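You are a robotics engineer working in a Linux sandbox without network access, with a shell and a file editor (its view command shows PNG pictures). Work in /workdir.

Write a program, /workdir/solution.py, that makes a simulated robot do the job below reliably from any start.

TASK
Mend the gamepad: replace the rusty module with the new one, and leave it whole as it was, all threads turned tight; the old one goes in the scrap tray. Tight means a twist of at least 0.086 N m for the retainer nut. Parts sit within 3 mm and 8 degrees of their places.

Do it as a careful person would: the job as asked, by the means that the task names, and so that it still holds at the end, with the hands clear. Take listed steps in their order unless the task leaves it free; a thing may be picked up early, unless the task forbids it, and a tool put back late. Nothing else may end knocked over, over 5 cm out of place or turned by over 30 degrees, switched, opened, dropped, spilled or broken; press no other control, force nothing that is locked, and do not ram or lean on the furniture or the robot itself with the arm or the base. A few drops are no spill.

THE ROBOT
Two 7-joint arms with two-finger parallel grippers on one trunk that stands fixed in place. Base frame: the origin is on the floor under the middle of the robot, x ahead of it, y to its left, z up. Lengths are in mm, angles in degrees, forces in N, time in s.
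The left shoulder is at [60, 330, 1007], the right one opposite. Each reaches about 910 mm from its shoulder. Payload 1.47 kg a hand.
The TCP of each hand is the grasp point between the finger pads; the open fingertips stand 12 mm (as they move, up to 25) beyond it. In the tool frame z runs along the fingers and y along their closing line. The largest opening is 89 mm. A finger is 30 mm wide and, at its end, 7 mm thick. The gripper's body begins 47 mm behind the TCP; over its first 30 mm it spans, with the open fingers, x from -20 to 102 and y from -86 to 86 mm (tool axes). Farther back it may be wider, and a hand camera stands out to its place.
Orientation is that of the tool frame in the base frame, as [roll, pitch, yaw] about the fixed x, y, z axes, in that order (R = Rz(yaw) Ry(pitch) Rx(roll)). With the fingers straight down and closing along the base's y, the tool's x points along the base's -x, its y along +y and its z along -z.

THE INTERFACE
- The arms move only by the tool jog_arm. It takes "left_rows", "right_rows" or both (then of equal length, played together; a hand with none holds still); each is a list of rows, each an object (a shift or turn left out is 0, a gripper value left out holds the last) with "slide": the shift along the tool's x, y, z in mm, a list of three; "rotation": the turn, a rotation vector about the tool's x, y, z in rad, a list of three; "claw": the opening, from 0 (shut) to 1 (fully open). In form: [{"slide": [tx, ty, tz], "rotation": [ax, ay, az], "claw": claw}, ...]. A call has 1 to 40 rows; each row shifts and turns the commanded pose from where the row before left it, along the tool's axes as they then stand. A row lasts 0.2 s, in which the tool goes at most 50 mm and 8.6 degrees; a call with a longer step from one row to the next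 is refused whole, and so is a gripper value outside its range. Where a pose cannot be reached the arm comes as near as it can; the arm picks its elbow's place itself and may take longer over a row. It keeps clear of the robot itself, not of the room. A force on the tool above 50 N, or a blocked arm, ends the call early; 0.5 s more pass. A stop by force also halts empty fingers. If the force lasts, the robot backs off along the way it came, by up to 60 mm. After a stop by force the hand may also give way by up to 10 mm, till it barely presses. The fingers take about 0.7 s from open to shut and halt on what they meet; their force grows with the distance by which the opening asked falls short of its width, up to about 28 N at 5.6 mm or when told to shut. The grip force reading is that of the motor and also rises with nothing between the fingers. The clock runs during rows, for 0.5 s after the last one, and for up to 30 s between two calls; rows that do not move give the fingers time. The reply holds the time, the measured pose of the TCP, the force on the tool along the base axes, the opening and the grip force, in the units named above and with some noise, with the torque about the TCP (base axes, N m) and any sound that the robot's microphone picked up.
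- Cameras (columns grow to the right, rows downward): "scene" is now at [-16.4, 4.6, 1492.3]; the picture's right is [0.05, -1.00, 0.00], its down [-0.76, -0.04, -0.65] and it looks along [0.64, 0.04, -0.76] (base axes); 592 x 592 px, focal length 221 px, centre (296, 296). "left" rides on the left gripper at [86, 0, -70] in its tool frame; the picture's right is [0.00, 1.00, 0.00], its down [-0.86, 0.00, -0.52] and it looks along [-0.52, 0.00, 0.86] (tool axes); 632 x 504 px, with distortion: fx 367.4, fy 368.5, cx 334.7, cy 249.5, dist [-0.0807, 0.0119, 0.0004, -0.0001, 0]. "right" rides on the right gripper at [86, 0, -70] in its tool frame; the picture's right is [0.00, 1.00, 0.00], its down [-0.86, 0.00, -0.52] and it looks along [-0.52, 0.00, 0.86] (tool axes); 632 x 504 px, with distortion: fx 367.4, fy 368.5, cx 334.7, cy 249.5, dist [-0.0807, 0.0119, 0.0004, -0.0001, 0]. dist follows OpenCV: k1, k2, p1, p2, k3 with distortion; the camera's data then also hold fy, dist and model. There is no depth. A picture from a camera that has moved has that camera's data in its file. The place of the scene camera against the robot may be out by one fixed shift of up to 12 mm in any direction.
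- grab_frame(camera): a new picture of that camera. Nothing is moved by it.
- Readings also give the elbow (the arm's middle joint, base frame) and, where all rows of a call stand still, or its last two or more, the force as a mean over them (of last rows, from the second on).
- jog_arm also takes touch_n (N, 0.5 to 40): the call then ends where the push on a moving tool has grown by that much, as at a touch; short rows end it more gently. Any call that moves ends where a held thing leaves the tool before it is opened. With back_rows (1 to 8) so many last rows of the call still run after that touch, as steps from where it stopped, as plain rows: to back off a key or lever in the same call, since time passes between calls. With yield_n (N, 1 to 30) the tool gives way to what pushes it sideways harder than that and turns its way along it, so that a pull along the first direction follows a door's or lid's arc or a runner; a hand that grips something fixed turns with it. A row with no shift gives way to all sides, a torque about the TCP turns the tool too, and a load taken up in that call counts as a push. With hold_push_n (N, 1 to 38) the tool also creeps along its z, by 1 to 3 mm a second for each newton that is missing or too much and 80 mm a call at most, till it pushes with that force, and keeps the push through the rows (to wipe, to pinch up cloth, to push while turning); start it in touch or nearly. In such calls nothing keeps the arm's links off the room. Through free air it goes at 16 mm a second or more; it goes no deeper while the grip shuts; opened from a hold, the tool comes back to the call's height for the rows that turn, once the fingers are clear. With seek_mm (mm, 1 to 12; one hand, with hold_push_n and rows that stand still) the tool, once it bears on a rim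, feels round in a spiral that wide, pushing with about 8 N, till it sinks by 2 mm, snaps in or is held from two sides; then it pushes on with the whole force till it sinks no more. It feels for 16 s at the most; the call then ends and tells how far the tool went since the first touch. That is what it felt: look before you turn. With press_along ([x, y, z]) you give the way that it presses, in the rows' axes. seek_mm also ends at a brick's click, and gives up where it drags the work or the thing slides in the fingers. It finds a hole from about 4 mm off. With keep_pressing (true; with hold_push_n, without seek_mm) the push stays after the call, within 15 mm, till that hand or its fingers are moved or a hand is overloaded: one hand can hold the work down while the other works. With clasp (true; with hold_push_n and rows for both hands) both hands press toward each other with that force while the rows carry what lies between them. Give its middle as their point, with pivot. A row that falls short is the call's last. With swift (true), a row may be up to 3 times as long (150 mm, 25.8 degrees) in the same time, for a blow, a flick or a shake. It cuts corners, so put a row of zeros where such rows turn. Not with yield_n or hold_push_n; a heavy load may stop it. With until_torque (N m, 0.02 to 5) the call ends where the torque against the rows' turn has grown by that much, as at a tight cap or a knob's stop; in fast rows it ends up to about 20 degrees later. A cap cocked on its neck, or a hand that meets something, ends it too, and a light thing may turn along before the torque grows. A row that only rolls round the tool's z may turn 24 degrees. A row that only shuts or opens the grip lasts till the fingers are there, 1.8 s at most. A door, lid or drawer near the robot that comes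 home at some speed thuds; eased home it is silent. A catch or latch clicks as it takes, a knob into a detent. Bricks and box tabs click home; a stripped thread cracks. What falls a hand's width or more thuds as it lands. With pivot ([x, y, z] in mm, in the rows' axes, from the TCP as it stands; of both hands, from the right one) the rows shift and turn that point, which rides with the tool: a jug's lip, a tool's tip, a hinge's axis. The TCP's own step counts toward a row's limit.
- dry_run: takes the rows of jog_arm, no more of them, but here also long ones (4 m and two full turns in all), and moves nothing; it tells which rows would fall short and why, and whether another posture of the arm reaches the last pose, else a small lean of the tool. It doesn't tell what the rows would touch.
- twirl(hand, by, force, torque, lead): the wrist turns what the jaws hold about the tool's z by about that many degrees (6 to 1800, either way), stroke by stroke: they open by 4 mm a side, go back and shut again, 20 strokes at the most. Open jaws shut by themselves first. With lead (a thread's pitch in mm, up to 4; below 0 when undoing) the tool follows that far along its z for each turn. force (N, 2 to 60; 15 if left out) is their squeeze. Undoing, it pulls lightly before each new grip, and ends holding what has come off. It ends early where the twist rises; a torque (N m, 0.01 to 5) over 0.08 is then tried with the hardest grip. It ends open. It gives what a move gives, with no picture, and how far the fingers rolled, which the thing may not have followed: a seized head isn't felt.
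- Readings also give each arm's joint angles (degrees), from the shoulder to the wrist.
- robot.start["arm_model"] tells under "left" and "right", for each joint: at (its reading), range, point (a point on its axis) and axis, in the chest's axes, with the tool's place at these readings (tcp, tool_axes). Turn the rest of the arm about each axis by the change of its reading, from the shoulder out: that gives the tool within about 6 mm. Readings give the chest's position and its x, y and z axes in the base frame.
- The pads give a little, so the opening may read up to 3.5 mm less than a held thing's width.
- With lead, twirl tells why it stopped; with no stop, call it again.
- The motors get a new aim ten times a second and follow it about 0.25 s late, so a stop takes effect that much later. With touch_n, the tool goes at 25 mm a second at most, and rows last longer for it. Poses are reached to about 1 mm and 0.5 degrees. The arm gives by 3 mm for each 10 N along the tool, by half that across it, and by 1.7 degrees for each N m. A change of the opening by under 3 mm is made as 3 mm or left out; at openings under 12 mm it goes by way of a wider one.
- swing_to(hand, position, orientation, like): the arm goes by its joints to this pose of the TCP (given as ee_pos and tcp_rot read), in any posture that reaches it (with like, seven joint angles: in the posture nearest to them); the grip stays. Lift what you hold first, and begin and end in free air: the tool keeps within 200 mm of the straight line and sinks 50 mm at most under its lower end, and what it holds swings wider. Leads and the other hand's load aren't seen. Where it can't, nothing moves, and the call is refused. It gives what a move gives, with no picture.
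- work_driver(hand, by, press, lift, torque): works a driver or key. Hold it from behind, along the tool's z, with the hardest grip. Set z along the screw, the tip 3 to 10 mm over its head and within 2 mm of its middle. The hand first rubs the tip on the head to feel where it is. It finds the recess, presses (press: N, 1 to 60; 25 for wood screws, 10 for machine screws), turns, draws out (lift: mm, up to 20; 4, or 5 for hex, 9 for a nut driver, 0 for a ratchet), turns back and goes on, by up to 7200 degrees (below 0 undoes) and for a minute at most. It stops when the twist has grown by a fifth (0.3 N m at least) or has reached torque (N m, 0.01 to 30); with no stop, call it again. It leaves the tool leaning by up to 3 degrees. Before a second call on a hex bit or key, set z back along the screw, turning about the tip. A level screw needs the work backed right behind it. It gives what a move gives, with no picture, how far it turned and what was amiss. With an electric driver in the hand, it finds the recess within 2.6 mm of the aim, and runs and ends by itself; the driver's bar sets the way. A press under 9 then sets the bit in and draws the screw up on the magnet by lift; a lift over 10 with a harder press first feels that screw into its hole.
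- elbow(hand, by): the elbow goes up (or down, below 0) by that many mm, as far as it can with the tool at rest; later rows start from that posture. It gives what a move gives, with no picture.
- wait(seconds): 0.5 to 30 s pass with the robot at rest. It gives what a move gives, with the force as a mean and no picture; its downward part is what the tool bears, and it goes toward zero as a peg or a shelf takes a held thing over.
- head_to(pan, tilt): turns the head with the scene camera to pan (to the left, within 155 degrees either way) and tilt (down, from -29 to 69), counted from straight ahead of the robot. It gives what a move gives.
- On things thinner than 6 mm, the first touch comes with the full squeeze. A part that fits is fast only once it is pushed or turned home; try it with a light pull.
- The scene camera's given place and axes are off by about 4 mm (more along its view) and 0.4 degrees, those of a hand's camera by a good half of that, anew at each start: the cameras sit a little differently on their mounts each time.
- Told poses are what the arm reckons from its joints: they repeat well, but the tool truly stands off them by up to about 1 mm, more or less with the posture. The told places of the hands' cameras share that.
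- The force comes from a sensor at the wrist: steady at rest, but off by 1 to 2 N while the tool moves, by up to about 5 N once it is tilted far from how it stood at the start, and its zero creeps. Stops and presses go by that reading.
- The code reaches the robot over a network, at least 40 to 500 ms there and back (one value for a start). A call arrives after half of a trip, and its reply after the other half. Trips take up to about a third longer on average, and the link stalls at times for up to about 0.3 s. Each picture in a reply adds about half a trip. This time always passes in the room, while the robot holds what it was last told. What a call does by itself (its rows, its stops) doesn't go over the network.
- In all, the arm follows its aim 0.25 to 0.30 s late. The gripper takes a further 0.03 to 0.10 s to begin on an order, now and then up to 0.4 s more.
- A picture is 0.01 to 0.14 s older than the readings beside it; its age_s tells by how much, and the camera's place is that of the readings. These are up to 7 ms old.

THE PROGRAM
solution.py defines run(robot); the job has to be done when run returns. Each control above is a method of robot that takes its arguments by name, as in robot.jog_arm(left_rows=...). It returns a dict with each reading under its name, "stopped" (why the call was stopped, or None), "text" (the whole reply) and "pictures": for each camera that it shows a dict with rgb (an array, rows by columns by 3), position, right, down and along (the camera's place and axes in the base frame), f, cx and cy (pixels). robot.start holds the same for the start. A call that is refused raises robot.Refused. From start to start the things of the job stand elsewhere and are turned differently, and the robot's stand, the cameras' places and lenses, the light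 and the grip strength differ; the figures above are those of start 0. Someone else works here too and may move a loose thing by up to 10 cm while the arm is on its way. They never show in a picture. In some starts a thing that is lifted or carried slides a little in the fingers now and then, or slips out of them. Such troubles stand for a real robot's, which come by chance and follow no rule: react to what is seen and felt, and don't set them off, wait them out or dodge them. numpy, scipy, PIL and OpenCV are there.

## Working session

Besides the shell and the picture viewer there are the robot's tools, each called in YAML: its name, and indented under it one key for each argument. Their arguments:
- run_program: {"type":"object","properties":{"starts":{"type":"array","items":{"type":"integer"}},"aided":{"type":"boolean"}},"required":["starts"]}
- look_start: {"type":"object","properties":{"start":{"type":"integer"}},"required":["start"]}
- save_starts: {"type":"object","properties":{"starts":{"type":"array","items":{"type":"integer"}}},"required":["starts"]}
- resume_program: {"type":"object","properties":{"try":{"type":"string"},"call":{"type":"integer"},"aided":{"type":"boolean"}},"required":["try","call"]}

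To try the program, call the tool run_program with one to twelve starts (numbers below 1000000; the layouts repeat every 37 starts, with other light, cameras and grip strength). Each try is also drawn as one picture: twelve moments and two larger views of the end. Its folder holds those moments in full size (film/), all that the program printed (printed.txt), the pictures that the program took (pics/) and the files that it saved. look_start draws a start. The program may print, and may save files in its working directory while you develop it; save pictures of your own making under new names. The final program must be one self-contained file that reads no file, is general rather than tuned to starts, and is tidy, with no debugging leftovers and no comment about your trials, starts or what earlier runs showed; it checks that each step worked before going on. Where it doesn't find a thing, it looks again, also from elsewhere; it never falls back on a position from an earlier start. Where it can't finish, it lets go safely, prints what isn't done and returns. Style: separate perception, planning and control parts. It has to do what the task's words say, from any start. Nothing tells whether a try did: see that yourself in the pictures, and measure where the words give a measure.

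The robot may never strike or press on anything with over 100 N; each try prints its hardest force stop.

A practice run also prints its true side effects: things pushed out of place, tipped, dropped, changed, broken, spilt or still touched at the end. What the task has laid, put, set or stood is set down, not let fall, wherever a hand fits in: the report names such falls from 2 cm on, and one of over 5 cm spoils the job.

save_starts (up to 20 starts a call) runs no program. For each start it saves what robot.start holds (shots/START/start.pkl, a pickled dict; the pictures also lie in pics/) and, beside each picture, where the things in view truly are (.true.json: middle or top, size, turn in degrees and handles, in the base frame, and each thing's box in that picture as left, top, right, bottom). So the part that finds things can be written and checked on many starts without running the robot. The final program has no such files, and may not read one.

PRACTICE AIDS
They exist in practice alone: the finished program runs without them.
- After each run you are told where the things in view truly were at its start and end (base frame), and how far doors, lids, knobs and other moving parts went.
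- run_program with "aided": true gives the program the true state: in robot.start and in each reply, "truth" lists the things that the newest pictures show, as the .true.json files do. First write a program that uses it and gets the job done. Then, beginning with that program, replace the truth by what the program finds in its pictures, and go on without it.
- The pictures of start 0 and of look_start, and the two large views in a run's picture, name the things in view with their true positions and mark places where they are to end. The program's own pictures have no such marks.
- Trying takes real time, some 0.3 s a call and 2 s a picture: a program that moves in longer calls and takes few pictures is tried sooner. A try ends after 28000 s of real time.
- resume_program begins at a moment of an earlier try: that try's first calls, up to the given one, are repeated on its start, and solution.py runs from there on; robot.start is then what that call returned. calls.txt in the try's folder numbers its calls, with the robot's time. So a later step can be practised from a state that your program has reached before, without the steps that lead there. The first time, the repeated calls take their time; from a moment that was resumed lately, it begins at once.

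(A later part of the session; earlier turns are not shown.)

```bash
cd /workdir && cat src/c_see.py
```

```text
# ======================================================================================
# Perception
# ======================================================================================

COLOURS = np.array([paint[0] for paint in PAINTS.values()], float)
SPREADS = [swing ** 2 * np.outer(colour, colour) + glare ** 2 + 60 * np.eye(3)
           for colour, swing, glare in PAINTS.values()]


def edge_filters():
    """For each pair of paints, the mix of colour channels that tells them apart best."""
    mixes, clear = np.zeros((len(COLOURS),) * 2 + (3,)), np.zeros((len(COLOURS),) * 2, bool)
    for a, b in np.ndindex(clear.shape):
        if a != b and PAINT['unsure'] not in (a, b):
            mix = np.linalg.solve(SPREADS[a] + SPREADS[b], COLOURS[a] - COLOURS[b])
            contrast = mix @ (COLOURS[a] - COLOURS[b])
            mixes[a, b], clear[a, b] = mix / contrast, contrast > 3
    return mixes, clear


MIXES, CLEAR = edge_filters()


class View:
    """One picture with its camera; `hands` and `around` list (shape, pose) of what else it shows."""

    def __init__(self, picture, hands=(), gain=1.0):
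        self.rgb = np.asarray(picture['rgb'], np.float32) * np.float32(gain)
        axes = np.c_[picture['right'], picture['down'], picture['along']]
        self.told = frame(picture['position'], Rotation.from_matrix(axes).as_matrix())
        self.pose = self.told
        self.lens = np.array([[picture['f'], 0, picture['cx']],
                              [0, picture.get('fy', picture['f']), picture['cy']], [0, 0, 1.0]])
        self.warp = np.array(picture.get('dist', np.zeros(5)), float)
        self.hands, self.around = list(hands), list(hands)

    def mount(self, error):
        """Apply the camera's mounting error: a shift and a turn in its own axes."""
        self.pose = self.told @ frame(error[:3], Rotation.from_rotvec(np.radians(error[3:])).as_matrix())
        return self

    @property
    def eye(self):
        return self.pose[:3, 3]

    def project(self, points):
        local = (np.asarray(points, float) - self.eye) @ self.pose[:3, :3]
        x, y = (np.clip(local[..., k] / np.maximum(local[..., 2], 1e-3), -2, 2) for k in (0, 1))
        k1, k2, p1, p2, k3 = self.warp
        r = x * x + y * y
        gain = 1 + r * (k1 + r * (k2 + r * k3))
        bent = np.stack([x * gain + 2 * p1 * x * y + p2 * (r + 2 * x * x),
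                         y * gain + 2 * p2 * x * y + p1 * (r + 2 * y * y)], -1)
        return bent * np.diag(self.lens)[:2] + self.lens[:2, 2]

    def rays(self, pixels):
        plane = cv2.undistortPoints(np.asarray(pixels, float).reshape(-1, 1, 2), self.lens, self.warp)
        rays = np.c_[plane.reshape(-1, 2), np.ones(len(plane))] @ self.pose[:3, :3].T
        return rays / np.linalg.norm(rays, axis=1, keepdims=True)

    def holds(self, pixels, margin=4):
        size = np.array(self.rgb.shape[1::-1])
        return ((pixels > margin) & (pixels < size - 1 - margin)).all(-1)

    def sample(self, pixels, image=None):
        grid = np.asarray(pixels, np.float32).reshape(len(pixels), -1, 2)
        values = cv2.remap(self.rgb if image is None else image, grid, None, cv2.INTER_LINEAR,
                           borderMode=cv2.BORDER_REPLICATE)
        return values.reshape(pixels.shape[:-1] + values.shape[2:])

    def cast(self, things, rays):
        depth, paint = np.full(len(rays), np.inf), np.full(len(rays), PAINT['wood'])
        for shape, pose in things:
            own_depth, own_paint = shape.cast(carry(inverse(pose), self.eye), rays @ pose[:3, :3])
            nearer = own_depth < depth
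            depth[nearer], paint[nearer] = own_depth[nearer], own_paint[nearer]
        return depth, paint

    def covered(self, things, margin):
        """Mask of the pixels that the things cover, grown by a margin."""
        mask = np.zeros(self.rgb.shape[:2], np.uint8)
        for shape, pose in things:
            for low, high, _, _ in shape.solids:
                points = carry(pose, np.vstack([low, high]))
                if ((points - self.eye) @ self.pose[:3, 2] > 5).all():
                    cv2.fillConvexPoly(mask, cv2.convexHull(self.project(points).round().astype(np.int32)), 1)
        return cv2.dilate(mask, np.ones((2 * margin + 1,) * 2, np.uint8)) > 0

    def on_level(self, pixels, height):
        rays = self.rays(pixels)
        return self.eye + rays * (height - self.eye[2]) / np.minimum(rays[:, 2:], -0.05)

    def surfaces(self):
        """Masks of bare wood and of paper; the carpet is told from wood by its pile."""
        red, green, blue = np.log(cv2.GaussianBlur(self.rgb, (0, 0), 1.5) + 5).transpose(2, 0, 1)
        shade = np.log(self.rgb.mean(2) + 5)
        ripple = np.abs(cv2.GaussianBlur(shade, (0, 0), 1.3) - cv2.GaussianBlur(shade, (0, 0), 3))
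        smooth = cv2.medianBlur(np.clip(ripple * 4000, 0, 255).astype(np.uint8), 15) < 65
        plain = smooth & (np.abs(red - 2 * green + blue) < 0.22)
        return plain & (red - blue > 0.38) & (red > np.log(55)), (red - blue < 0.25) & (green > np.log(90))

    @cached_property
    def paints(self):
        """The likeliest paint of each pixel."""
        names = [number for name, number in PAINT.items() if name not in ('cream', 'mirror', 'unsure')]
        rgb = cv2.GaussianBlur(self.rgb, (0, 0), 0.8)
        costs = [(((rgb - COLOURS[k]) @ np.linalg.inv(SPREADS[k])) * (rgb - COLOURS[k])).sum(2)
                 + np.linalg.slogdet(SPREADS[k])[1] for k in names]
        paints = np.take(names, np.argmin(costs, 0))
        return np.where(paints == PAINT['shade'], PAINT['wood'], paints)


class Edges:
    """The edges that a shape at a pose should show in a view, and where they are really seen."""

    def __init__(self, view, shape, pose, most=900):
        self.view = view
        points, tangents = shape.contour(carry(inverse(pose), view.eye))
        points, tangents = points[::1 + len(points) // most], tangents[::1 + len(points) // most]
        pixels = view.project(carry(pose, points))
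        along = view.project(carry(pose, points + 0.2 * tangents)) - pixels
        normals = along[:, ::-1] * (1, -1) / (np.linalg.norm(along, axis=1, keepdims=True) + 1e-9)
        probes = pixels[:, None] + np.array([-2.2, -0.3, 0.3, 2.2])[:, None] * normals[:, None]
        depth, paint = view.cast(view.around + [(shape, pose)], view.rays(probes))
        depth, paint = depth.reshape(-1, 4), paint.reshape(-1, 4)
        own = np.linalg.norm(carry(pose, points) - view.eye, axis=1)
        keep = (view.holds(pixels) & CLEAR[paint[:, 2], paint[:, 1]]
                & (paint[:, 0] == paint[:, 1]) & (paint[:, 2] == paint[:, 3])
                & (depth[:, 1:3].max(1) > own - 0.6))
        self.points, self.normals = points[keep], normals[keep]
        self.mixes = MIXES[paint[keep, 2], paint[keep, 1]]

    def __len__(self):
        return len(self.points)

    def scores(self, pose, shifts, gap):
        """How well the picture shows these edges with the shape shifted by each of the shifts."""
        pixels = self.view.project(carry(pose, self.points) + shifts[:, None])
        step = self.view.sample(pixels + gap * self.normals) - self.view.sample(pixels - gap * self.normals)
        return (np.clip((step * self.mixes).sum(-1), -0.3, 0.8) * self.view.holds(pixels)).mean(1)

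    def seek(self, pose, reach):
        """Look along each normal, `reach` pixels either way, for the best edge."""
        pixels = self.view.project(carry(pose, self.points))
        offsets = np.arange(-reach - 3, reach + 3.01, 0.5)
        profile = self.view.sample(pixels[:, None] + offsets[:, None] * self.normals[:, None])
        slope = ndimage.gaussian_filter1d((profile * self.mixes[:, None]).sum(-1), 1.8, order=1) * 2
        peak = (slope[:, 1:-1] >= slope[:, :-2]) & (slope[:, 1:-1] > slope[:, 2:])
        merit = peak * np.minimum(slope[:, 1:-1], 0.25) * np.exp(-(offsets[1:-1] / reach) ** 2)
        best, rows = merit.argmax(1) + 1, np.arange(len(pixels))
        before, at, after = (slope[rows, best + k] for k in (-1, 0, 1))
        fine = np.clip(0.25 * (before - after) / np.minimum(before - 2 * at + after, -1e-6), -0.5, 0.5)
        self.found = pixels + (offsets[best] + fine)[:, None] * self.normals
        self.weights = np.clip((at - 0.04) / 0.08, 0, 1) * peak[rows, best - 1]

    def misses(self, pose):
        return ((self.view.project(carry(pose, self.points)) - self.found) * self.normals).sum(1)

    def agreeing(self, pose):
        return (np.abs(self.misses(pose)) < 1.0) & (self.weights > 0.3)


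def nudged(pose, change):
    """The pose shifted by x, y, turned about the upright, then raised and tipped, as far as given."""
    x, y, yaw, z, roll, pitch = np.r_[change, np.zeros(6 - len(change))]
    turn = Rotation.from_rotvec(np.radians([roll, pitch, yaw])).as_matrix()
    return frame(pose[:3, 3] + (x, y, z), turn @ pose[:3, :3])


def refine(views, shape, pose, freedoms=3, reaches=(5, 3, 2)):
    """Fit a shape's edges in the views; gives the pose and the share of its edges that were seen."""
    for reach in reaches:
        sets = [edges for edges in (Edges(view, shape, pose) for view in views) if len(edges)]
        if sum(map(len, sets)) < 12:
            return pose, 0.0
        for edges in sets:
            edges.seek(pose, reach)

        def misses(change):
            trial = nudged(pose, change)
            return np.concatenate([edges.misses(trial) * edges.weights for edges in sets] + [0.05 * change])

        pose = nudged(pose, least_squares(misses, np.zeros(freedoms), loss='cauchy', f_scale=reach / 4).x)
    return pose, float(np.concatenate([edges.agreeing(pose) for edges in sets]).mean())


def sweep(view, shape, pose, span, step):
    """The best-matching pose on a level grid round a guess, with its score."""
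    edges = Edges(view, shape, pose, 350)
    if len(edges) < 12:
        return pose, 0.0
    ticks = np.arange(-np.ceil(span / step), np.ceil(span / step) + 1) * step
    shifts = np.array([(x, y, 0) for x in ticks for y in ticks])
    scores = edges.scores(pose, shifts, max(2.0, 0.7 * step * view.lens[0, 0] / length(pose[:3, 3] - view.eye)))
    return moved(pose, shifts[scores.argmax()]), scores.max()


def candidates(view, shape, rest, paint, symmetry, allowed):
    """Fits (merit, pose, share) of the shape, resting as in `rest`, where the view shows its paint."""
    centre = carry(rest, shape.centre(paint))
    size = view.lens[0, 0] * shape.radius / (view.eye[2] - centre[2])
    mask = (view.paints == PAINT[paint]) & ~view.covered(view.around, 2)
    _, _, stats, pixels = cv2.connectedComponentsWithStats(mask.astype(np.uint8))
    areas, places = stats[:, cv2.CC_STAT_AREA] / size ** 2, view.on_level(np.nan_to_num(pixels), centre[2])
    likely = (areas > (0.02 if paint == 'green' else 0.15)) & (areas < 5) & allowed[cells(places)]
    step = np.clip(shape.radius / 16, 1.5, 5)
    turns = np.arange(0, symmetry or 1, min(15, 700 / shape.radius))
    for blob in [k for k in np.argsort(-areas) if k and likely[k]][:3]:
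        pose, score = max((sweep(view, shape, flat(*places[blob], turn) @ moved(rest, -centre), 7 * step, step)
                           for turn in turns), key=lambda found: found[1])
        if score > 0.2:
            pose, share = refine([view], shape, pose, reaches=(8, 5, 3, 2))
            yield score + share, pose, share


VAGUE = [PAINT['mirror'], PAINT['unsure']]
LIKENESS = np.eye(len(PAINTS))
for one, other in (('black', 'grey'), ('grey', 'steel'), ('green', 'board'), ('brass', 'rust'), ('cream', 'steel')):
    LIKENESS[PAINT[one], PAINT[other]] = LIKENESS[PAINT[other], PAINT[one]] = 0.6


class Leftover:
    """For a coarse grid of a view's rays, how much better each paint would explain them than the known things do."""

    def __init__(self, view, step=4):
        seen = view.paints[::step, ::step]
        self.view, self.step, self.size = view, step, seen.shape
        self.rays = view.rays(np.indices(self.size)[::-1].reshape(2, -1).T * step)
        self.depth, known = view.cast(view.around, self.rays)
        explained = np.where(np.isin(known, VAGUE), 0.8, LIKENESS[seen.ravel(), known])[:, None]
        self.gains = LIKENESS[seen.ravel()] - explained
        self.gains[:, VAGUE] = 0.5 * (1 - explained)

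    def votes(self, shape, points):
        """How much unexplained paint of the shape shows round each of the points."""
        clues = self.gains[:, np.setdiff1d(shape.paints, VAGUE)].max(1).clip(0).reshape(self.size)
        pixels = self.view.project(points)
        blur = 5 * self.view.lens[0, 0] / (self.view.eye[2] - points[..., 2].mean()) / self.step
        return self.view.holds(pixels) * self.view.sample(pixels / self.step, ndimage.gaussian_filter(clues, blur))

    def near(self, point, radius):
        """A few hundred of the rays that pass near a point, with their depths and gains."""
        picks = np.flatnonzero(np.linalg.norm(np.cross(self.rays, point - self.view.eye), axis=1) < radius)
        picks = np.random.default_rng(0).permutation(picks)[:600]
        return self.view, self.rays[picks], self.depth[picks], self.gains[picks]


def tumbled(leftovers, shape, point, floor):
    """The pose in any attitude near a point that best explains the views, and the share of it that does."""
    samples = [leftover.near(point, 1.7 * shape.radius + 4) for leftover in leftovers]

    def posed(guess):
        return frame(point + guess[:3], Rotation.from_rotvec(guess[3:]).as_matrix()) @ frame(-shape.middle)

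    def gains(pose):
        casts = [(*view.cast([(shape, pose)], rays), depth, table) for view, rays, depth, table in samples]
        return np.concatenate([table[np.arange(len(own)), paint][own < depth + 3] for own, paint, depth, table in casts])

    def misfit(guess):
        pose = posed(guess)
        return 10 * max(0.0, floor - 1 - carry(pose, shape.corners)[:, 2].min()) - gains(pose).sum()

    span = 0.7 * shape.radius + 4
    fit = differential_evolution(misfit, [(-span, span)] * 2 + [(-16, 16)] + [(-np.pi, np.pi)] * 3,
                                 maxiter=70, popsize=12, seed=0, polish=False)
    pose = posed(fit.x)
    return pose, gains(pose).sum() / (len(gains(pose)) + 10)


MOUNT_ERRORS = np.array([2.5, 2.5, 4.0, 0.25, 0.25, 0.25])


def calibrate(views, shape, pose, mount):
    """Fit the camera's mounting error together with the pose of a shape seen from several sides."""
    for reach in (12, 8, 5, 3, 2):
        sets = [Edges(view.mount(mount), shape, pose, 600) for view in views]
        for edges in sets:
            edges.seek(pose, reach)

        def misses(guess):
            trial = nudged(pose, guess[6:])
            for view in views:
                view.mount(guess[:6])
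            prior = np.tile(0.1 * guess[:6] / MOUNT_ERRORS, 400)
            return np.concatenate([edges.misses(trial) * edges.weights for edges in sets] + [prior])

        best = least_squares(misses, np.r_[mount, 0, 0, 0], loss='cauchy', f_scale=reach / 4).x
        mount, pose = best[:6], nudged(pose, best[6:])
    for view in views:
        view.mount(mount)
    return mount, pose, min(edges.agreeing(pose).mean() for edges in sets)


CELL, CORNER, CELLS = 4.0, np.array([100.0, -700.0]), (260, 320)
LEAFLET_WIDTH, LEAFLET_HEIGHT = 420.0, 270.0


def cells(points):
    """Indices into the maps of the bench."""
    index = np.clip(((points[..., :2] - CORNER) / CELL + 0.5).astype(int), 0, np.subtract(CELLS, 1))
    return index[..., 0], index[..., 1]


def filled(mask):
    points = cv2.convexHull(cv2.findNonZero(mask.astype(np.uint8)))
    return cv2.fillConvexPoly(np.zeros(mask.shape, np.uint8), points, 1) > 0


def grown(image, radius):
    size = 2 * int(round(radius / CELL)) + 1
    return cv2.dilate(image.astype(np.float32), cv2.getStructuringElement(cv2.MORPH_ELLIPSE, (size, size)))


def map_bench(views, top, things=()):
    """Maps of the bench: its extent, where it is bare, and the height of the leaflets on it."""
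    places = np.dstack([np.indices(CELLS).transpose(1, 2, 0) * CELL + CORNER, np.full(CELLS, top)])
    seen, wood, paper = np.zeros((3,) + CELLS)
    for view in views:
        pixels = view.project(places)
        layers = view.sample(pixels, np.dstack([*view.surfaces(), view.covered(view.around, 10)]).astype(np.float32))
        shown = view.holds(pixels) & (layers[..., 2] < 0.5)
        seen, wood, paper = seen + shown, wood + shown * layers[..., 0], paper + shown * layers[..., 1]
    labels, _ = ndimage.label(ndimage.binary_opening(wood > 0.4 * seen, iterations=3))
    if not labels.any():
        raise Trouble('no bench is in sight')
    extent = labels == 1 + np.bincount(labels.ravel())[1:].argmax()
    for shape, pose in things:
        extent[cells(carry(pose, shape.corners))] = True
    extent = filled(extent)
    bare = extent & ~ndimage.binary_opening((seen > 0) & (wood < 0.5), iterations=1)
    labels, _ = ndimage.label(ndimage.binary_opening(paper > 0.6 * seen, iterations=1) & ~extent)
    beside = np.isin(labels, np.setdiff1d(labels[grown(extent, 30) > 0], 0))
    labels, count = ndimage.label(grown(beside, 20))
    tall = np.zeros(CELLS, bool)
    for label in range(1, count + 1):
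        if (beside & (labels == label)).sum() * CELL ** 2 > 3000:
            tall |= filled(beside & (labels == label))
    return extent, bare, stand_heights(places, extent, tall)


def stand_heights(places, extent, tall):
    """The job's leaflet stands first in its row and leans well back; the others may show their steep backs."""
    depth, nearest = ndimage.distance_transform_edt(~extent, CELL, return_indices=True)
    feet = extent & (grown(tall, 16) > 0)
    if not feet.any():
        return np.zeros(CELLS)
    own = np.linalg.norm(places[tuple(nearest)] - max(places[feet], key=lambda foot: foot[1] - foot[0]), axis=2) < LEAFLET_WIDTH
    return (tall & feet[tuple(nearest)]) * np.minimum(LEAFLET_HEIGHT, depth * np.where(own, 2.0, 4.5))


class Scene:
    """What is believed about the things on the bench, kept up to date from the views."""

    def __init__(self):
        self.top, self.mount, self.gain = 740.0, np.zeros(6), np.ones(3, np.float32)
        self.extent, self.bare, self.heights = np.ones(CELLS, bool), np.ones(CELLS, bool), np.zeros(CELLS)
        self.fitted = {name: KINDS[kind(name)][0] for name in SEATS}
        self.loose = {}

    def shape(self, name):
        if name == 'pad':
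            return assembly(tuple(self.fitted.items()))
        if name == 'new module' and self.lies(name):
            return LYING_MODULE
        return RUSTY_MODULE if name == 'old module' else KINDS[kind(name)][0]

    def pose(self, name):
        return self.loose['pad'] @ SEATS[name] if name in self.fitted else self.loose[name]

    def lies(self, name):
        return name in self.loose and self.loose[name][2, 2] < 0.7

    def things(self, *but):
        return [(self.shape(name), pose) for name, pose in self.loose.items() if name not in but]

    def stage(self, views, *but):
        for view in views:
            view.around = view.hands + self.things(*but)

    def balance(self, views):
        """Take the colour cast and the brightness from the wood of the bench."""
        wood = np.vstack([view.rgb[view.surfaces()[0]] for view in views])
        if len(wood):
            change = (COLOURS[PAINT['wood']] / np.median(wood, 0)).astype(np.float32)
            self.gain = self.gain * change
            for view in views:
                view.rgb *= change

    def chart(self, views):
        self.stage(views)
        self.extent, self.bare, self.heights = map_bench(views, self.top, self.things())

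    def level(self, top):
        self.loose = {name: moved(pose, (top - self.top) * UP) for name, pose in self.loose.items()}
        self.top = top

    def track(self, view, name):
        """Update a thing that is at or near its known place; tells whether the view shows it there."""
        self.stage([view], name)
        shape, known = self.shape(name), self.loose[name]
        freedoms = 3 if self.mount.any() else 4
        pose, share = refine([view], shape, known, freedoms)
        if share < 0.7 or apart(pose, known)[0] > 1.5:
            other = refine([view], shape, sweep(view, shape, known, 14, 1.5)[0], freedoms, (8, 5, 3, 2))
            pose, share = max((pose, share), other, key=lambda found: found[1])
        if not KINDS[kind(name)][2]:
            pose = frame(pose[:3, 3], known[:3, :3])
        return self.accept(name, moved(pose, (known - pose)[2, 3] * UP), share)

    def search(self, views, name):
        """Look for a thing anywhere on the bench in the views."""
        self.stage(views, name)
        shape, paint, symmetry = KINDS[kind(name)]
        if name == 'pad':
            shape, paint = self.shape(name), paint if 'shell' in self.fitted else 'board'
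        rests = [(shape, np.eye(4), symmetry)]
        if kind(name) == 'module':
            rests.append((LYING_MODULE, ON_ITS_SIDE, 360))
        allowed = (grown(self.extent, 40) > 0) & (self.heights < 60)
        found = [fit for shape, rest, symmetry in rests for view in views
                 for fit in candidates(view, shape, moved(rest, self.top * UP), paint, symmetry, allowed)]
        return bool(found) and self.accept(name, *max(found, key=lambda fit: fit[0])[1:])

    def clue(self, views, name):
        """The point over the bench where most views show paint of a lost thing, and what they leave unexplained."""
        self.stage(views, name)
        leftovers = [Leftover(view) for view in views]
        spots = np.argwhere((grown(self.bare, 8) > 0) & (self.heights < 20)) * CELL + CORNER
        points = np.stack([np.c_[spots, np.full(len(spots), self.top + height)] for height in range(4, 64, 5)])
        votes = np.sort([leftover.votes(self.shape(name), points) for leftover in leftovers], 0)[1:-1].sum(0)
        return points.reshape(-1, 3)[votes.argmax()], leftovers

    def spot(self, views, name):
        """Look in views from all round for a part that may have fallen anyhow and on anything."""
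        point, leftovers = self.clue(views, name)
        rough, share = tumbled(leftovers, self.shape(name), point, self.top)
        fine, edges = refine(views, self.shape(name), rough, 6)
        LOG('    spot', name, point, 'share', round(share, 2), 'edges', round(edges, 2), apart(fine, rough))
        if share > 0.3:
            self.loose[name] = fine if edges > 0.5 and apart(fine, rough)[0] < 6 else rough
        return share > 0.3

    def accept(self, name, pose, share):
        if share > (0.3 if name == 'tray' else 0.45):
            self.loose[name] = pose
            return True
        return False
```

```bash
cd /workdir && cat src/d_plan.py
```

```text
# ======================================================================================
# Planning
# ======================================================================================

WIDEST, HOVER = 89.0, 50.0
DOWN = np.diag([-1.0, 1.0, -1.0])
CAMERA = frame((86, 0, -70), spin('y', -31.2) @ spin('z', 90))

# A way to take a thing: the hand's pose in the thing's axes, its opening before, and the width it then reads.
Grip = namedtuple('Grip', 'pose opening width')


def hand_axes(side, tilt=0.0, roll=0.0):
    """Axes of a hand whose wrist leans to the bearing `side`; without roll its camera is there too."""
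    return spin('z', side + 180) @ spin('y', -tilt) @ DOWN @ spin('z', roll)


def upright(x, y, z, look):
    """A hand that points straight down, with its camera looking towards the bearing `look`."""
    return frame((x, y, z), hand_axes(look + 180))


def leaning(point, side, tilt, roll=0.0, opening=0.0):
    """A leaning hand whose fingertips are lowest at the point."""
    axes = hand_axes(side, tilt, roll)
    corners = np.c_[box(15.5, opening / 2 + 6.5), np.full(4, fingertip(opening))] @ axes.T
    return frame(point - corners[corners[:, 2] < corners[:, 2].min() + 0.3].mean(0), axes)


GRIPS = {'left cap': Grip(upright(0, 0, 31.5, 320), 30, 18.9), 'right cap': Grip(upright(0, 0, 31.5, 218), 30, 18.9),
         'cross': Grip(upright(0, 0, 27.5, 315), 32, 21),
         'shell': Grip(leaning((6, 18, 5.6), 0, 27, 180, 58.5), 72, 58.5),
         'nut': Grip(upright(0, 0, 27.5, 180), 24, 16), 'bar': Grip(upright(0, 0, 26.2, 180), 28, 18),
         'module': Grip(upright(0, 0, 31, 180), 29, 20)}

# Ways for the left hand to bear on the pad, clear of the right hand that pulls a part.
ON_SHELL = [leaning((0, -6, 46), side, 63, -90) for side in (267, 262, 272)]
ON_STICK = [frame((-30, 9, 54), hand_axes(side, 75, 180)) @ frame((15.5, 0, -17)) for side in (225, 215, 205, 195, 235)]
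HOLDS = {'left cap': ON_SHELL, 'right cap': ON_SHELL, 'cross': ON_SHELL, 'shell': ON_STICK, 'right module': ON_STICK,
         'left module': [leaning((-69, -26, 12.2), side, 55, -90) for side in (245, 235, 220, 205, 190)]}


def grip_for(name):
    return GRIPS.get(name) or GRIPS[kind(name)]


def thumb_for(seat):
    """The shut hand on top of a part, to press it home."""
    if seat == 'shell':
        return Grip(upright(0, 9, 32 + fingertip(0), 180), 0, 0)
    top = KINDS[kind(seat)][0].corners[:, 2].max()
    return Grip(frame((top + fingertip(0)) * UP, grip_for(seat).pose[:3, :3]), 0, 0)


def stances():
    """Every (pose in the pad's axes, opening) that the right hand takes up to work on the pad."""
    return ([(SEATS[seat] @ grip_for(seat).pose, grip_for(seat).opening) for seat in SEATS]
            + [(SEATS['nut'] @ upright(0, 0, 28, look), 24) for look in (240, 300, 360)])


def wrist_roll(pose, shoulder):
    """Roll of the hand from 0 to 360; the wrist's stop lies where the camera faces the shoulder."""
    return -bearing(carry(inverse(pose), shoulder)) % 360


def slack(pose, shoulder):
    """How much farther the arm could stretch than it has to for this pose."""
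    x, y, z = carry(inverse(pose), shoulder)
    return 640 - np.hypot(np.hypot(x, y) - 76, z + 247)


def sideways(pose, shoulder):
    """By how much a leaning hand points to the left of its arm."""
    return wrap(bearing(-pose[:3, 2]) - bearing(shoulder - carry(pose, -247 * UP)))


def wrist_is_free(pose, shoulder, side):
    """Whether the wrist keeps off its stops; a flat hand in line with its arm would force the elbow down."""
    if side == 'right':
        return abs(wrist_roll(pose, shoulder) - 180) < 150
    return not -18 < sideways(pose, shoulder) < 28


def glide(start, goal, roll, stride):
    """Poses along a straight line, with about that much roll on the way; also the exact roll."""
    turn = start[:3, :3].T @ goal[:3, :3]
    axis = np.cross(UP, turn[:, 2])
    tilt = np.arctan2(length(axis), turn[2, 2])
    swing = axis / (length(axis) + 1e-12) * tilt
    twist = roll + wrap(yaw_of(Rotation.from_rotvec(-swing).as_matrix() @ turn) - roll)
    shift = goal[:3, 3] - start[:3, 3]
    count = int(np.ceil(max(length(shift) / stride, np.hypot(np.degrees(tilt), twist) / 8.4, 1)))
    shares = np.arange(1, count + 1) / count
    return [frame(start[:3, 3] + share * shift,
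                  start[:3, :3] @ Rotation.from_rotvec(share * swing).as_matrix() @ spin('z', share * twist))
            for share in shares], twist


def path(start, goals, stride, shoulder, joint=None):
    """Poses through the goals, a row apart; given the last joint's angle, they roll the way that it allows."""
    poses = [start]
    for goal in goals:
        ahead = 0.0
        if joint is not None:
            roll = joint + 175 + wrap(wrist_roll(poses[-1], shoulder) - joint - 175)
            ahead = wrist_roll(goal, shoulder) - roll
            if abs(joint + wrap(ahead)) < 165:
                ahead = wrap(ahead)
        legs, twist = glide(poses[-1], goal, ahead, stride)
        poses += legs + legs[-1:]
        joint = None if joint is None else joint + twist
    return poses


class Space:
    """The heights that a hand and its load have to clear."""

    def __init__(self, scene, but=(), cloud=np.empty((0, 3)), margin=10, floor=0):
        heights = np.zeros(CELLS, np.float32)
        solids = [carry(pose, np.vstack(solid[:2])) for shape, pose in scene.things(*but) for solid in shape.solids]
        for points in sorted(solids, key=lambda points: points[:, 2].max()):
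            outline = cv2.convexHull(np.c_[cells(points)[::-1]].astype(np.int32))
            cv2.fillConvexPoly(heights, outline, points[:, 2].max() - scene.top + 5 + margin / 2)
        np.maximum.at(heights, cells(cloud), cloud[:, 2] - scene.top + 15)
        self.margin = margin
        self.heights = scene.top + np.maximum(floor, grown(np.maximum(heights, grown(scene.heights, 12)), margin))

    def clears(self, points):
        return bool((points[:, 2] > self.heights[cells(points)] - 4).all())

    def route(self, start, goal, shoulder, between, cloud):
        """Stations up, across and down, as low and as straight as is clear and within reach.

        `between` gives the poses along a list of stations, and `cloud` the points that move with a pose."""
        least = min(5.0, slack(start, shoulder), slack(goal, shoulder)) - 2

        def lifted(pose, height):
            poses = (moved(pose, rise * UP) for rise in np.arange(height - pose[2, 3], 0, -15))
            return next((high for high in poses if slack(high, shoulder) > least), pose)

        for extra, inwards in sorted(product(range(0, 420, 15), (0, 70, 140, 210)), key=sum):
            ends = [lifted(pose, min(start[2, 3], goal[2, 3]) + extra) for pose in (start, goal)]
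            inner = [moved(pose, inwards * heading(bearing(shoulder - pose[:3, 3]))) for pose in ends if inwards]
            way = [ends[0], *inner, ends[1]]
            if all(least < slack(pose, shoulder) < 440 and self.clears(cloud(pose)) for pose in between(way)):
                return [pose for pose in way if pose is not start and pose is not goal] + [goal]
        return None


class Planner:
    """Chooses grips and places, and keeps free the room that later steps need."""

    MARGINS = (13, 9, 5)

    def __init__(self, scene, shoulders):
        self.scene, self.shoulders, self.claims = scene, shoulders, {}
        self.to_pull = set(HOLDS)

    def suits(self, pose, opening, space, side='right', spare=15):
        """Whether a hand can stand at the pose and come down to it."""
        shoulder = self.shoulders[side]
        return (spare < min(slack(pose, shoulder), slack(moved(pose, 70 * UP), shoulder)) < 380
                and wrist_is_free(pose, shoulder, side) and space.clears(arm_points(pose, opening, shoulder)))

    def spaces(self, *but):
        """The room round the things, with ever smaller margins."""
        return (Space(self.scene, but, margin=margin) for margin in self.MARGINS)

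    def arms_keep_apart(self, right, left, margin):
        joints = arm_joints(right, self.shoulders['right']), arm_joints(left, self.shoulders['left'])
        return forearm_gap(*joints) > 155 + 3 * margin

    def hold(self, seat, pad, spaces, spare=8):
        """The first way of holding the pad at this pose that suits, or None."""
        return next((hold for space in spaces for hold in HOLDS[seat]
                     if self.suits(pad @ hold, 0, space, 'left', spare)
                     and self.arms_keep_apart(pad @ SEATS[seat] @ grip_for(seat).pose, pad @ hold, space.margin)), None)

    def gateway(self, pose):
        """The left hand above a pose and turned well aside; by way of it the wrist bends without flipping over."""
        shoulder, root, space = self.shoulders['left'], carry(pose, -247 * UP), Space(self.scene, margin=18, floor=54)
        aside = sideways(pose, shoulder)
        turned = flat(*root, np.sign(aside) * max(0, 60 - abs(aside))) @ moved(pose, -root)
        poses = [moved(turned, rise * UP) for rise in range(60, 300, 20)]
        return next((high for high in poses if space.clears(arm_points(high, 0, shoulder))), poses[-1])

    def workable(self, pad, space, spare=8):
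        return (all(self.suits(pad @ pose, opening, space, 'right', spare) for pose, opening in stances())
                and all(self.hold(seat, pad, [space], spare) is not None for seat in self.to_pull))

    def places(self, name, rests, margin, price, claims=(), but=()):
        """Poses for a thing on free bench, cheapest first; `rests` lists (cost, pose over the origin)."""
        scene, shape = self.scene, self.scene.shape(name)
        inland = CELL * ndimage.distance_transform_edt(scene.extent)
        free = scene.bare & (inland > 14) & (Space(scene, [name, *but], margin=0).heights < scene.top + 1)
        height = carry(rests[0][1], shape.corners)[:, 2].max()
        for cloud in claims:
            free[cells(cloud[cloud[:, 2] < scene.top + height + 15])] = False
        room = CELL * ndimage.distance_transform_edt(free)
        spots = np.argwhere(room[::2, ::2] > margin) * 2 * CELL + CORNER
        found = []
        for cost, rest in rests:
            outline = carry(rest, shape.points[::1 + len(shape.points) // 150])[:, :2]
            fitting = spots[room[cells(spots[:, None] + outline)].min(1) > margin]
            risks = 3 * np.maximum(0, 60 - inland[cells(fitting[:, None] + outline)].min(1))
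            found += [(cost + risk + price(spot), spot, rest) for spot, risk in zip(fitting, risks)]
        return (moved(rest, (*spot, scene.top)) for _, spot, rest in sorted(found, key=lambda place: place[0]))

    def work_pose(self, *but):
        """A place and turn of the pad where both hands can get at it, with its front to the robot."""
        now = self.scene.pose('pad')
        facing = wrap(bearing(-now[:2, 3]) - 270)
        rests = [(3 * abs(turn), flat(0, 0, 0, facing + turn)) for turn in range(-20, 61, 5)]

        def price(spot):
            return 0.3 * length(spot - now[:2, 3]) + abs(length(spot - self.shoulders['right'][:2]) - 560)

        for margin, space in zip(self.MARGINS, self.spaces('pad', *but)):
            for pose in self.places('pad', rests, margin + 5, price, but=but):
                if self.workable(pose, space, 8 + margin):
                    return pose
        raise Trouble('there is no room to work on the pad')

    def claim_work(self, pad):
        """Keep the room free that the pad at this pose, and the hands on it, will still need."""
        spaces = list(self.spaces('pad', 'new module'))
        holds = [self.hold(seat, pad, spaces) for seat in self.to_pull]
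        hands = stances() + [(hold, 0) for hold in holds if hold is not None]
        self.claims['pad'] = np.vstack([carry(pad, BODY.points)]
                                       + [carry(pad @ pose, hand_points(opening)) for pose, opening in hands])

    def reserve(self, pad):
        """Before the pad goes to this pose, keep room for the work on it and for its two big parts."""
        later = Planner(copy(self.scene), self.shoulders)
        later.scene.loose = {'pad': pad, 'tray': self.scene.pose('tray')}
        for name, seats in (('bar', {'left module', 'right module'}), ('shell', set(HOLDS) - {'left cap', 'right cap', 'cross'})):
            later.to_pull = seats
            later.claim_work(pad)
            later.claim(name, later.parking(name, grip_for(name), standing_grips(name)))
        self.claims = later.claims
        self.claim_work(pad)

    def viewpoints(self, point):
        """Poses from which the hand's camera sees a point from all round, leaning as little as may be."""
        side, space = bearing(self.shoulders['right'] - point), Space(self.scene, margin=18)
        for roll, distance in ((70, 120), (125, 210), (180, 120), (235, 120), (290, 210)):
            poses = (frame(point, hand_axes(side, tilt, roll)) @ frame(-distance * UP) for tilt in range(0, 50, 8))
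            yield from islice((pose for pose in poses if self.suits(pose, WIDEST, space)), 1)

    def bare_spot(self):
        """A pose for the shut hand with its fingertips on free bench."""
        touch = Grip(upright(0, 0, fingertip(0), 180), 0, 0)
        return self.parking('nut', touch, [touch]) @ touch.pose

    def claim(self, name, pose):
        """Keep a part's place free, and the room for the hand that will come back for it."""
        grip = grip_for(name)
        self.claims[name] = np.vstack([carry(pose @ grip.pose, hand_points(grip.opening)),
                                       carry(pose, KINDS[kind(name)][0].points)])

    def parking(self, name, grip, next_grips, rest=np.eye(4), holder=None):
        """A free place near the pad where this grip can set the thing down, and one of the next can take it."""
        pad, shoulder = self.scene.pose('pad')[:2, 3], self.shoulders['right'][:2]
        yaw = bearing(self.scene.pose(name)[:3, :3] @ rest[0, :3])
        rests = [(0.5 * abs(turn), flat(0, 0, 0, yaw + turn) @ rest) for turn in range(-180, 180, 20)]
        cloud = np.empty((0, 3)) if holder is None else arm_points(holder, 0, self.shoulders['left'])
        claims = [points for owner, points in self.claims.items() if owner != name] + [cloud * (1, 1, 0)]

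        def price(spot):
            return length(spot - pad) + abs(length(spot - shoulder) - (740 if name == 'shell' else 540))

        for margin in self.MARGINS:
            space = Space(self.scene, [name], np.vstack([cloud + 22 * heading(turn) for turn in (0, 120, 240)]), margin)
            for pose in self.places(name, rests, margin + 5, price, claims):
                if ((holder is None or self.arms_keep_apart(pose @ grip.pose, holder, margin + 2))
                        and all(any(self.suits(pose @ one.pose, one.opening, space, spare=15 + margin) for one in grips)
                                for grips in ([grip], next_grips))):
                    return pose
        raise Trouble(f'there is no room to set the {name} down')

    def choose(self, name, grips, hand):
        """The grip that suits with least lean and least roll from where the hand is, or None."""
        pose, shoulder = self.scene.pose(name), self.shoulders['right']

        def cost(grip):
            goal = pose @ grip.pose
            roll = abs(wrist_roll(goal, shoulder) - wrist_roll(hand, shoulder))
            return np.degrees(np.arccos(min(1, -goal[2, 2]))) + 0.1 * roll + 2 * grip.width - 50 * (grip is grips[0])

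        for margin in self.MARGINS + (0,):
            space = Space(self.scene, [name], margin=margin)
            for grip in sorted(grips, key=cost):
                if self.suits(pose @ grip.pose, grip.opening, space, spare=3 + margin):
                    return grip
        return None

    def drop_point(self, grip):
        """A pose for the old module on the floor of the tray, leaning no more than the reach asks for."""
        tray, shoulder = self.scene.pose('tray'), self.shoulders['right']
        space = Space(self.scene, ['tray', 'old module'])
        for tilt in (0, 8, 16, 24):
            for x, turn in ((x, turn) for x in (0, -14, 14) for turn in (90, 270, 0, 180)):
                lean = Rotation.from_rotvec(np.radians(tilt) * heading(bearing(shoulder - tray[:3, 3]) + 90))
                pose = tray @ flat(x, 0, 4 + tilt / 4, turn)
                pose[:3, :3] = lean.as_matrix() @ pose[:3, :3]
                if self.suits(pose @ grip.pose, grip.opening, space):
                    return pose
        raise Trouble('the tray is out of reach')


def turns(name):
    """The turns about its upright that leave a thing looking the same."""
    return [flat(0, 0, 0, turn) for turn in range(0, 360, KINDS[kind(name)][2] or 30)]


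def standing_grips(name, height=0.0):
    """Grips on a thing that stands on the bench, the usual one first."""
    if name in ('pad', 'shell'):
        usual = grip_for('shell')
        poses = [usual.pose, leaning((-6, 18, 5.6), 180, 27, 180, 58.5), upright(0, 18, 36, 0), upright(0, 18, 36, 180)]
        return [usual._replace(pose=moved(pose, height * UP)) for pose in poses]
    return [grip_for(name)._replace(pose=turn @ grip_for(name).pose) for turn in turns(name)]


def low_grips():
    """Grips on a lying module, across or along its stick, with the hand leaning or not."""
    return [Grip(inverse(ON_ITS_SIDE) @ leaning((x, 0, 1.5), side, tilt, roll, width), width + 12, width)
            for side, width, x in ((0, 20, 0), (180, 20, 0), (90, 40, 13), (270, 40, 13))
            for tilt, roll in ((0, 0), (20, 0), (20, 180), (35, 0), (35, 180), (45, 180), (55, 180))]


def tipping_grips():
    """Grips on a lying module that still clear the bench once it has been tipped upright."""
    return [Grip(inverse(ON_ITS_SIDE) @ leaning((x, 0, 1.5), 0, tilt, roll, 20), 32, 20)
            for x, tilt, roll in ((9, 55, 180), (16.5, 35, 0))]
```

```bash
cd /workdir && cat src/e_move.py
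```

```text
# ======================================================================================
# Control
# ======================================================================================

def row(step):
    return {'slide': step[:3, 3].tolist(), 'rotation': Rotation.from_matrix(step[:3, :3]).as_rotvec().tolist()}


class Arm:
    """One arm and its hand. Every move starts from the measured pose, so errors do not add up."""

    def __init__(self, robot, side, readings):
        self.robot, self.side, self.readings = robot, side, readings
        self.shoulder = np.add(readings['chest position'], readings['arm_model'][side]['point'][0])
        self.tare, self.pressing, self.sounds = np.zeros(3), None, ''

    def read(self, name):
        return np.array(self.readings[f'{self.side}_{name}'], float)

    @property
    def pose(self):
        return frame(self.read('ee_pos'), spin('xyz', self.read('tcp_rot')))

    @property
    def height(self):
        return self.read('ee_pos')[2]

    @property
    def width(self):
        return float(self.read('width'))

    @property
    def force(self):
        return self.read('wrist_force') - self.tare

    @property
    def twist(self):
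        return self.read('moment')[2]

    @property
    def points(self):
        return arm_points(self.pose, self.width, self.shoulder, self.read('elbow'))

    @property
    def stopped(self):
        return self.readings['stopped']

    def order(self, control, **arguments):
        try:
            self.readings.update(control(**arguments))
        except self.robot.Refused as refusal:
            raise Trouble(f'a move was refused ({refusal})') from refusal
        self.sounds += ''.join(line for line in self.readings['text'].splitlines() if line.startswith('heard'))
        if 'left the tool' in (self.stopped or ''):
            raise Slip('the load slipped out of the fingers')

    def play(self, rows, **options):
        for first in range(0, len(rows), 40):
            self.order(self.robot.jog_arm, **{f'{self.side}_rows': rows[first:first + 40]}, **options)
            if self.stopped:
                break

    def raise_elbow(self, within):
        """Bring the elbow back up, where the planning takes it to be."""
        if length(self.read('elbow') - arm_joints(self.pose, self.shoulder)[2]) > within:
            self.order(self.robot.elbow, hand=self.side, by=150)

    def path(self, goals, stride=45.0, start=None):
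        joint = self.read('joint angles')[6] if self.side == 'right' else None
        return path(self.pose if start is None else start, goals, stride, self.shoulder, joint)

    def follow(self, poses, opening=None, **options):
        rows = [row(inverse(a) @ b) for a, b in zip(poses, poses[1:])]
        if opening is not None:
            rows[0]['claw'] = min(1.0, opening / WIDEST)
        self.play(rows, **options)

    def go(self, *goals, opening=None, stride=45.0):
        """Move through free air."""
        self.follow(self.path(goals, stride), opening)
        miss, turn = apart(self.pose, goals[-1])
        if self.stopped or miss > 10 or turn > 4:
            raise Trouble(f'the {self.side} hand did not get to its goal: {self.stopped or "out of reach"}')
        self.tare = self.read('wrist_force')

    def shift(self, vector, stride=45.0, **options):
        self.follow(self.path([moved(self.pose, vector)], stride), **options)

    def settle(self, goal, within=0.6):
        for _ in range(4):
            miss = goal[:3, 3] - self.pose[:3, 3]
            if length(miss[:2]) < within and abs(miss[2]) < 0.8:
                break
            self.follow(self.path([goal]))

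    def lower(self, goal, beyond=0.0, slow=3.0):
        """Go to the goal, the last part and so much beyond it gently; tells whether that touched."""
        near = moved(goal, slow * UP)
        poses = self.path([near])[:-1] if self.height > near[2, 3] else [self.pose]
        self.follow(poses + glide(poses[-1], moved(goal, -beyond * UP), 0, 1.6)[0], touch_n=4.0)
        return bool(self.stopped)

    def grip(self, opening):
        self.play([{'claw': min(1.0, opening / WIDEST)}])

    def strain(self, rise):
        """Aim so much higher or lower against what holds the tool, and aside so as to keep the force upright."""
        step = rise * UP + self.force * (0.35, 0.35, 0)
        self.shift(step, 4.0)
        return step

    def press(self):
        """Press straight down as hard as the arm may, and keep that up until it is told to let up."""
        if self.pressing is None:
            self.pressing = unit(sum(self.strain(-3.5) for _ in range(4)))
        self.play([{}] * 6, hold_push_n=38, press_along=(self.pressing @ self.pose[:3, :3]).tolist(), keep_pressing=True)

    def let_up(self):
        if self.pressing is not None:
            way, start, self.pressing = self.pressing, self.height, None
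            for _ in range(4):
                if self.height < start + 8:
                    self.shift(-20 * way, 7.0)

    def feel_in(self, radius):
        """Feel round on a rim till what the hand holds sinks into its hole."""
        self.play([{}, {}], hold_push_n=8, seek_mm=radius, press_along=(-UP @ self.pose[:3, :3]).tolist())

    def tug(self):
        """Lift a little and come back; tells whether the pad came up with what the hand holds."""
        start = self.pose
        self.shift(4 * UP)
        weight = -self.force[2]
        self.follow(self.path([start]))
        return weight > 2.0

    def pull(self, limit):
        """Pull upwards, harder and harder; tells whether what the hand holds came loose."""
        start, strained, self.sounds = self.height, 0, ''
        for step in (6, 4, 3, 3, 3, 3, 3, 3, 3, 3):
            strained += self.strain(step)
            if self.stopped:
                return False
            if self.height > start + 3 and ('pop' in self.sounds or -self.force[2] < 2):
                return True
            if self.height > start + 9 or -self.force[2] > limit:
                break
        self.shift(-strained, 5.0)
        return False


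def rolling(degrees, pitch=0.0, rate=23.0):
    """Rows that roll the tool about its axis while it follows a thread."""
    count = int(np.ceil(abs(degrees) / rate))
    return [row(flat(0, 0, pitch * degrees / count / 360, degrees / count)) for _ in range(count)]


Load = namedtuple('Load', 'name pose grip')


class Hands:
    """Looking, taking, carrying and setting down with the right hand, and holding with the left."""

    STATIONS = ((450, -200), (520, 60), (720, -10), (720, -280))
    RESTS = {'left': frame((560, 450, 1110), hand_axes(195, 0, -90)), 'right': upright(600, -460, 980, 200)}

    def __init__(self, robot):
        self.robot, self.readings = robot, dict(robot.start)
        self.worker, self.holder = Arm(robot, 'right', self.readings), Arm(robot, 'left', self.readings)
        self.scene = Scene()
        self.planner = Planner(self.scene, {arm.side: arm.shoulder for arm in (self.worker, self.holder)})
        self.load, self.holding, self.view = None, None, None

    def look(self):
        self.readings.update(self.robot.grab_frame(camera='right'))
        picture = self.readings.pop('pictures')['right']
        hands = [(hand_shape(round(self.worker.width), 8), self.worker.pose), (hand_shape(0), self.holder.pose)]
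        self.follow_load()
        self.view = View(picture, hands, self.scene.gain).mount(self.scene.mount)
        return self.view

    def look_down(self, x, y, height=1200.0):
        self.travel(self.worker, frame((x, y, height), hand_axes(0) @ spin('z', 90)) @ inverse(CAMERA),
                    None if self.load else WIDEST)
        return self.look()

    def locate(self, name):
        """Find a thing at or near its known place, else anywhere; tells whether the hand stayed put."""
        view = self.look()
        if self.scene.track(view, name) or self.scene.search([view], name):
            return True
        print(f'The {name} is not where it was; looking for it.')
        self.let_pad_go()
        x, y = self.scene.pose(name)[:2, 3]
        for station in ((x, y, 1020), (x, y), *self.STATIONS):
            if self.scene.search([self.look_down(*station)], name):
                return False
        raise Trouble(f'the {name} is nowhere in sight')

    def follow_load(self):
        if self.load and self.load.name in self.scene.loose:
            self.scene.loose[self.load.name] = self.worker.pose @ self.load.pose

    def travel(self, arm, goal, opening=None):
        """Move a hand, with its load, over everything that is in the way."""
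        other = self.holder if arm is self.worker else self.worker
        load = self.load if arm is self.worker else None
        cargo = carry(load.pose, self.scene.shape(load.name).points[::5]) if load else np.empty((0, 3))

        def cloud(pose):
            return np.vstack([arm_points(pose, arm.width if opening is None else opening, arm.shoulder), carry(pose, cargo)])

        for margin in (18, 10, 4):
            space = Space(self.scene, [load.name] if load else [], other.points, margin, 14 if load else 54)
            stations = space.route(arm.pose, goal, arm.shoulder, lambda way: arm.path(way[1:], 15.0, way[0]), cloud)
            if stations:
                arm.go(*stations, opening=opening, stride=25.0 if load and load.name == 'pad' else 45.0)
                arm.raise_elbow(40 if arm is self.worker else 130)
                return self.follow_load()
        raise Trouble('no clear way was found')

    def reach_for(self, name, choose, aside=0.0):
        """Hover over a thing until it is seen right below; gives the grip that was chosen."""
        for _ in range(4):
            grip = choose()
            if grip is None:
                raise Trouble(f'no grip suits the {name}')
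            goal = self.scene.pose(name) @ grip.pose
            self.travel(self.worker, moved(goal, HOVER * UP + aside * self.scene.pose(name)[:3, 1]), grip.opening)
            stayed = self.locate('pad' if name in self.scene.fitted else name)
            miss, turn = apart(goal, self.scene.pose(name) @ grip.pose)
            if stayed and miss < 10 and turn < 10:
                return grip
        raise Trouble(f'the {name} does not stay put')

    def take(self, name, grip):
        worker, goal = self.worker, self.scene.pose(name) @ grip.pose
        if worker.lower(goal, slow=0.0) and worker.height > goal[2, 3] + 2.5:
            raise Trouble(f'the hand met something on its way to the {name}')
        worker.settle(goal, 0.8)
        worker.grip(grip.width - 2.5 if kind(name) == 'cap' and name in self.scene.loose else 0)
        if abs(worker.width - grip.width) > 3.5:
            raise Trouble(f'the fingers missed the {name}')
        offset = carry(inverse(worker.pose), goal[:3, 3]) * (1, 0, 1)
        self.load = Load(name, moved(inverse(grip.pose), offset), grip)

    def pick(self, name, grips):
        self.take(name, self.reach_for(name, lambda: self.planner.choose(name, grips(), self.worker.pose)))
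        self.worker.shift(12 * UP, 6.0)

    def let_load_go(self):
        self.follow_load()
        load, self.load = self.load, None
        self.worker.grip(load.grip.opening)

    def set_down(self, pose):
        """Stand the load at a pose on the bench, and draw the hand away."""
        worker, scene = self.worker, self.scene
        name, goal = self.load.name, pose @ inverse(self.load.pose)
        self.travel(worker, moved(goal, 30 * UP))
        if not worker.lower(goal, beyond=32):
            raise Trouble(f'the {name} did not come down on the bench')
        # A load that touches early has either slid in the fingers or met something; a look tells which.
        early = worker.height - goal[2, 3]
        self.load = self.load._replace(pose=inverse(moved(goal, early * UP)) @ pose)
        self.follow_load()
        if early > 6 and not scene.track(self.look(), name):
            raise Trouble(f'the {name} did not come to rest on the bench')
        self.let_load_go()
        scene.loose[name] = moved(pose, (scene.pose(name) - pose)[:3, 3] * (1, 1, 0))
        worker.go(moved(worker.pose, HOVER * UP))

    def bring_holder(self, hold):
        """Bring the left hand just over the place where it is to bear on the pad."""
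        goal = moved(self.scene.pose('pad') @ hold, 18 * UP)
        self.send_holder_home()
        self.travel(self.worker, self.RESTS['right'])
        self.travel(self.holder, self.planner.gateway(goal), 0)
        self.travel(self.holder, goal)

    def bear_down(self, hold):
        goal = self.scene.pose('pad') @ hold
        self.holder.go(moved(goal, 7 * UP))
        self.holder.settle(moved(goal, 7 * UP))
        if not self.holder.lower(goal, beyond=6, slow=7) or abs(self.holder.height - goal[2, 3]) > 4:
            raise Trouble('the left hand did not find the pad')
        self.holding = hold
        self.holder.press()

    def let_pad_go(self):
        if self.holding is not None:
            self.holding = None
            self.holder.let_up()

    def send_holder_home(self):
        holder = self.holder
        self.let_pad_go()
        if apart(holder.pose, self.RESTS['left'])[0] > 30:
            self.travel(self.worker, self.RESTS['right'])
            if holder.height < self.scene.top + 110:
                self.travel(holder, self.planner.gateway(holder.pose))
            self.travel(holder, self.RESTS['left'], 0)
            holder.raise_elbow(30)
```

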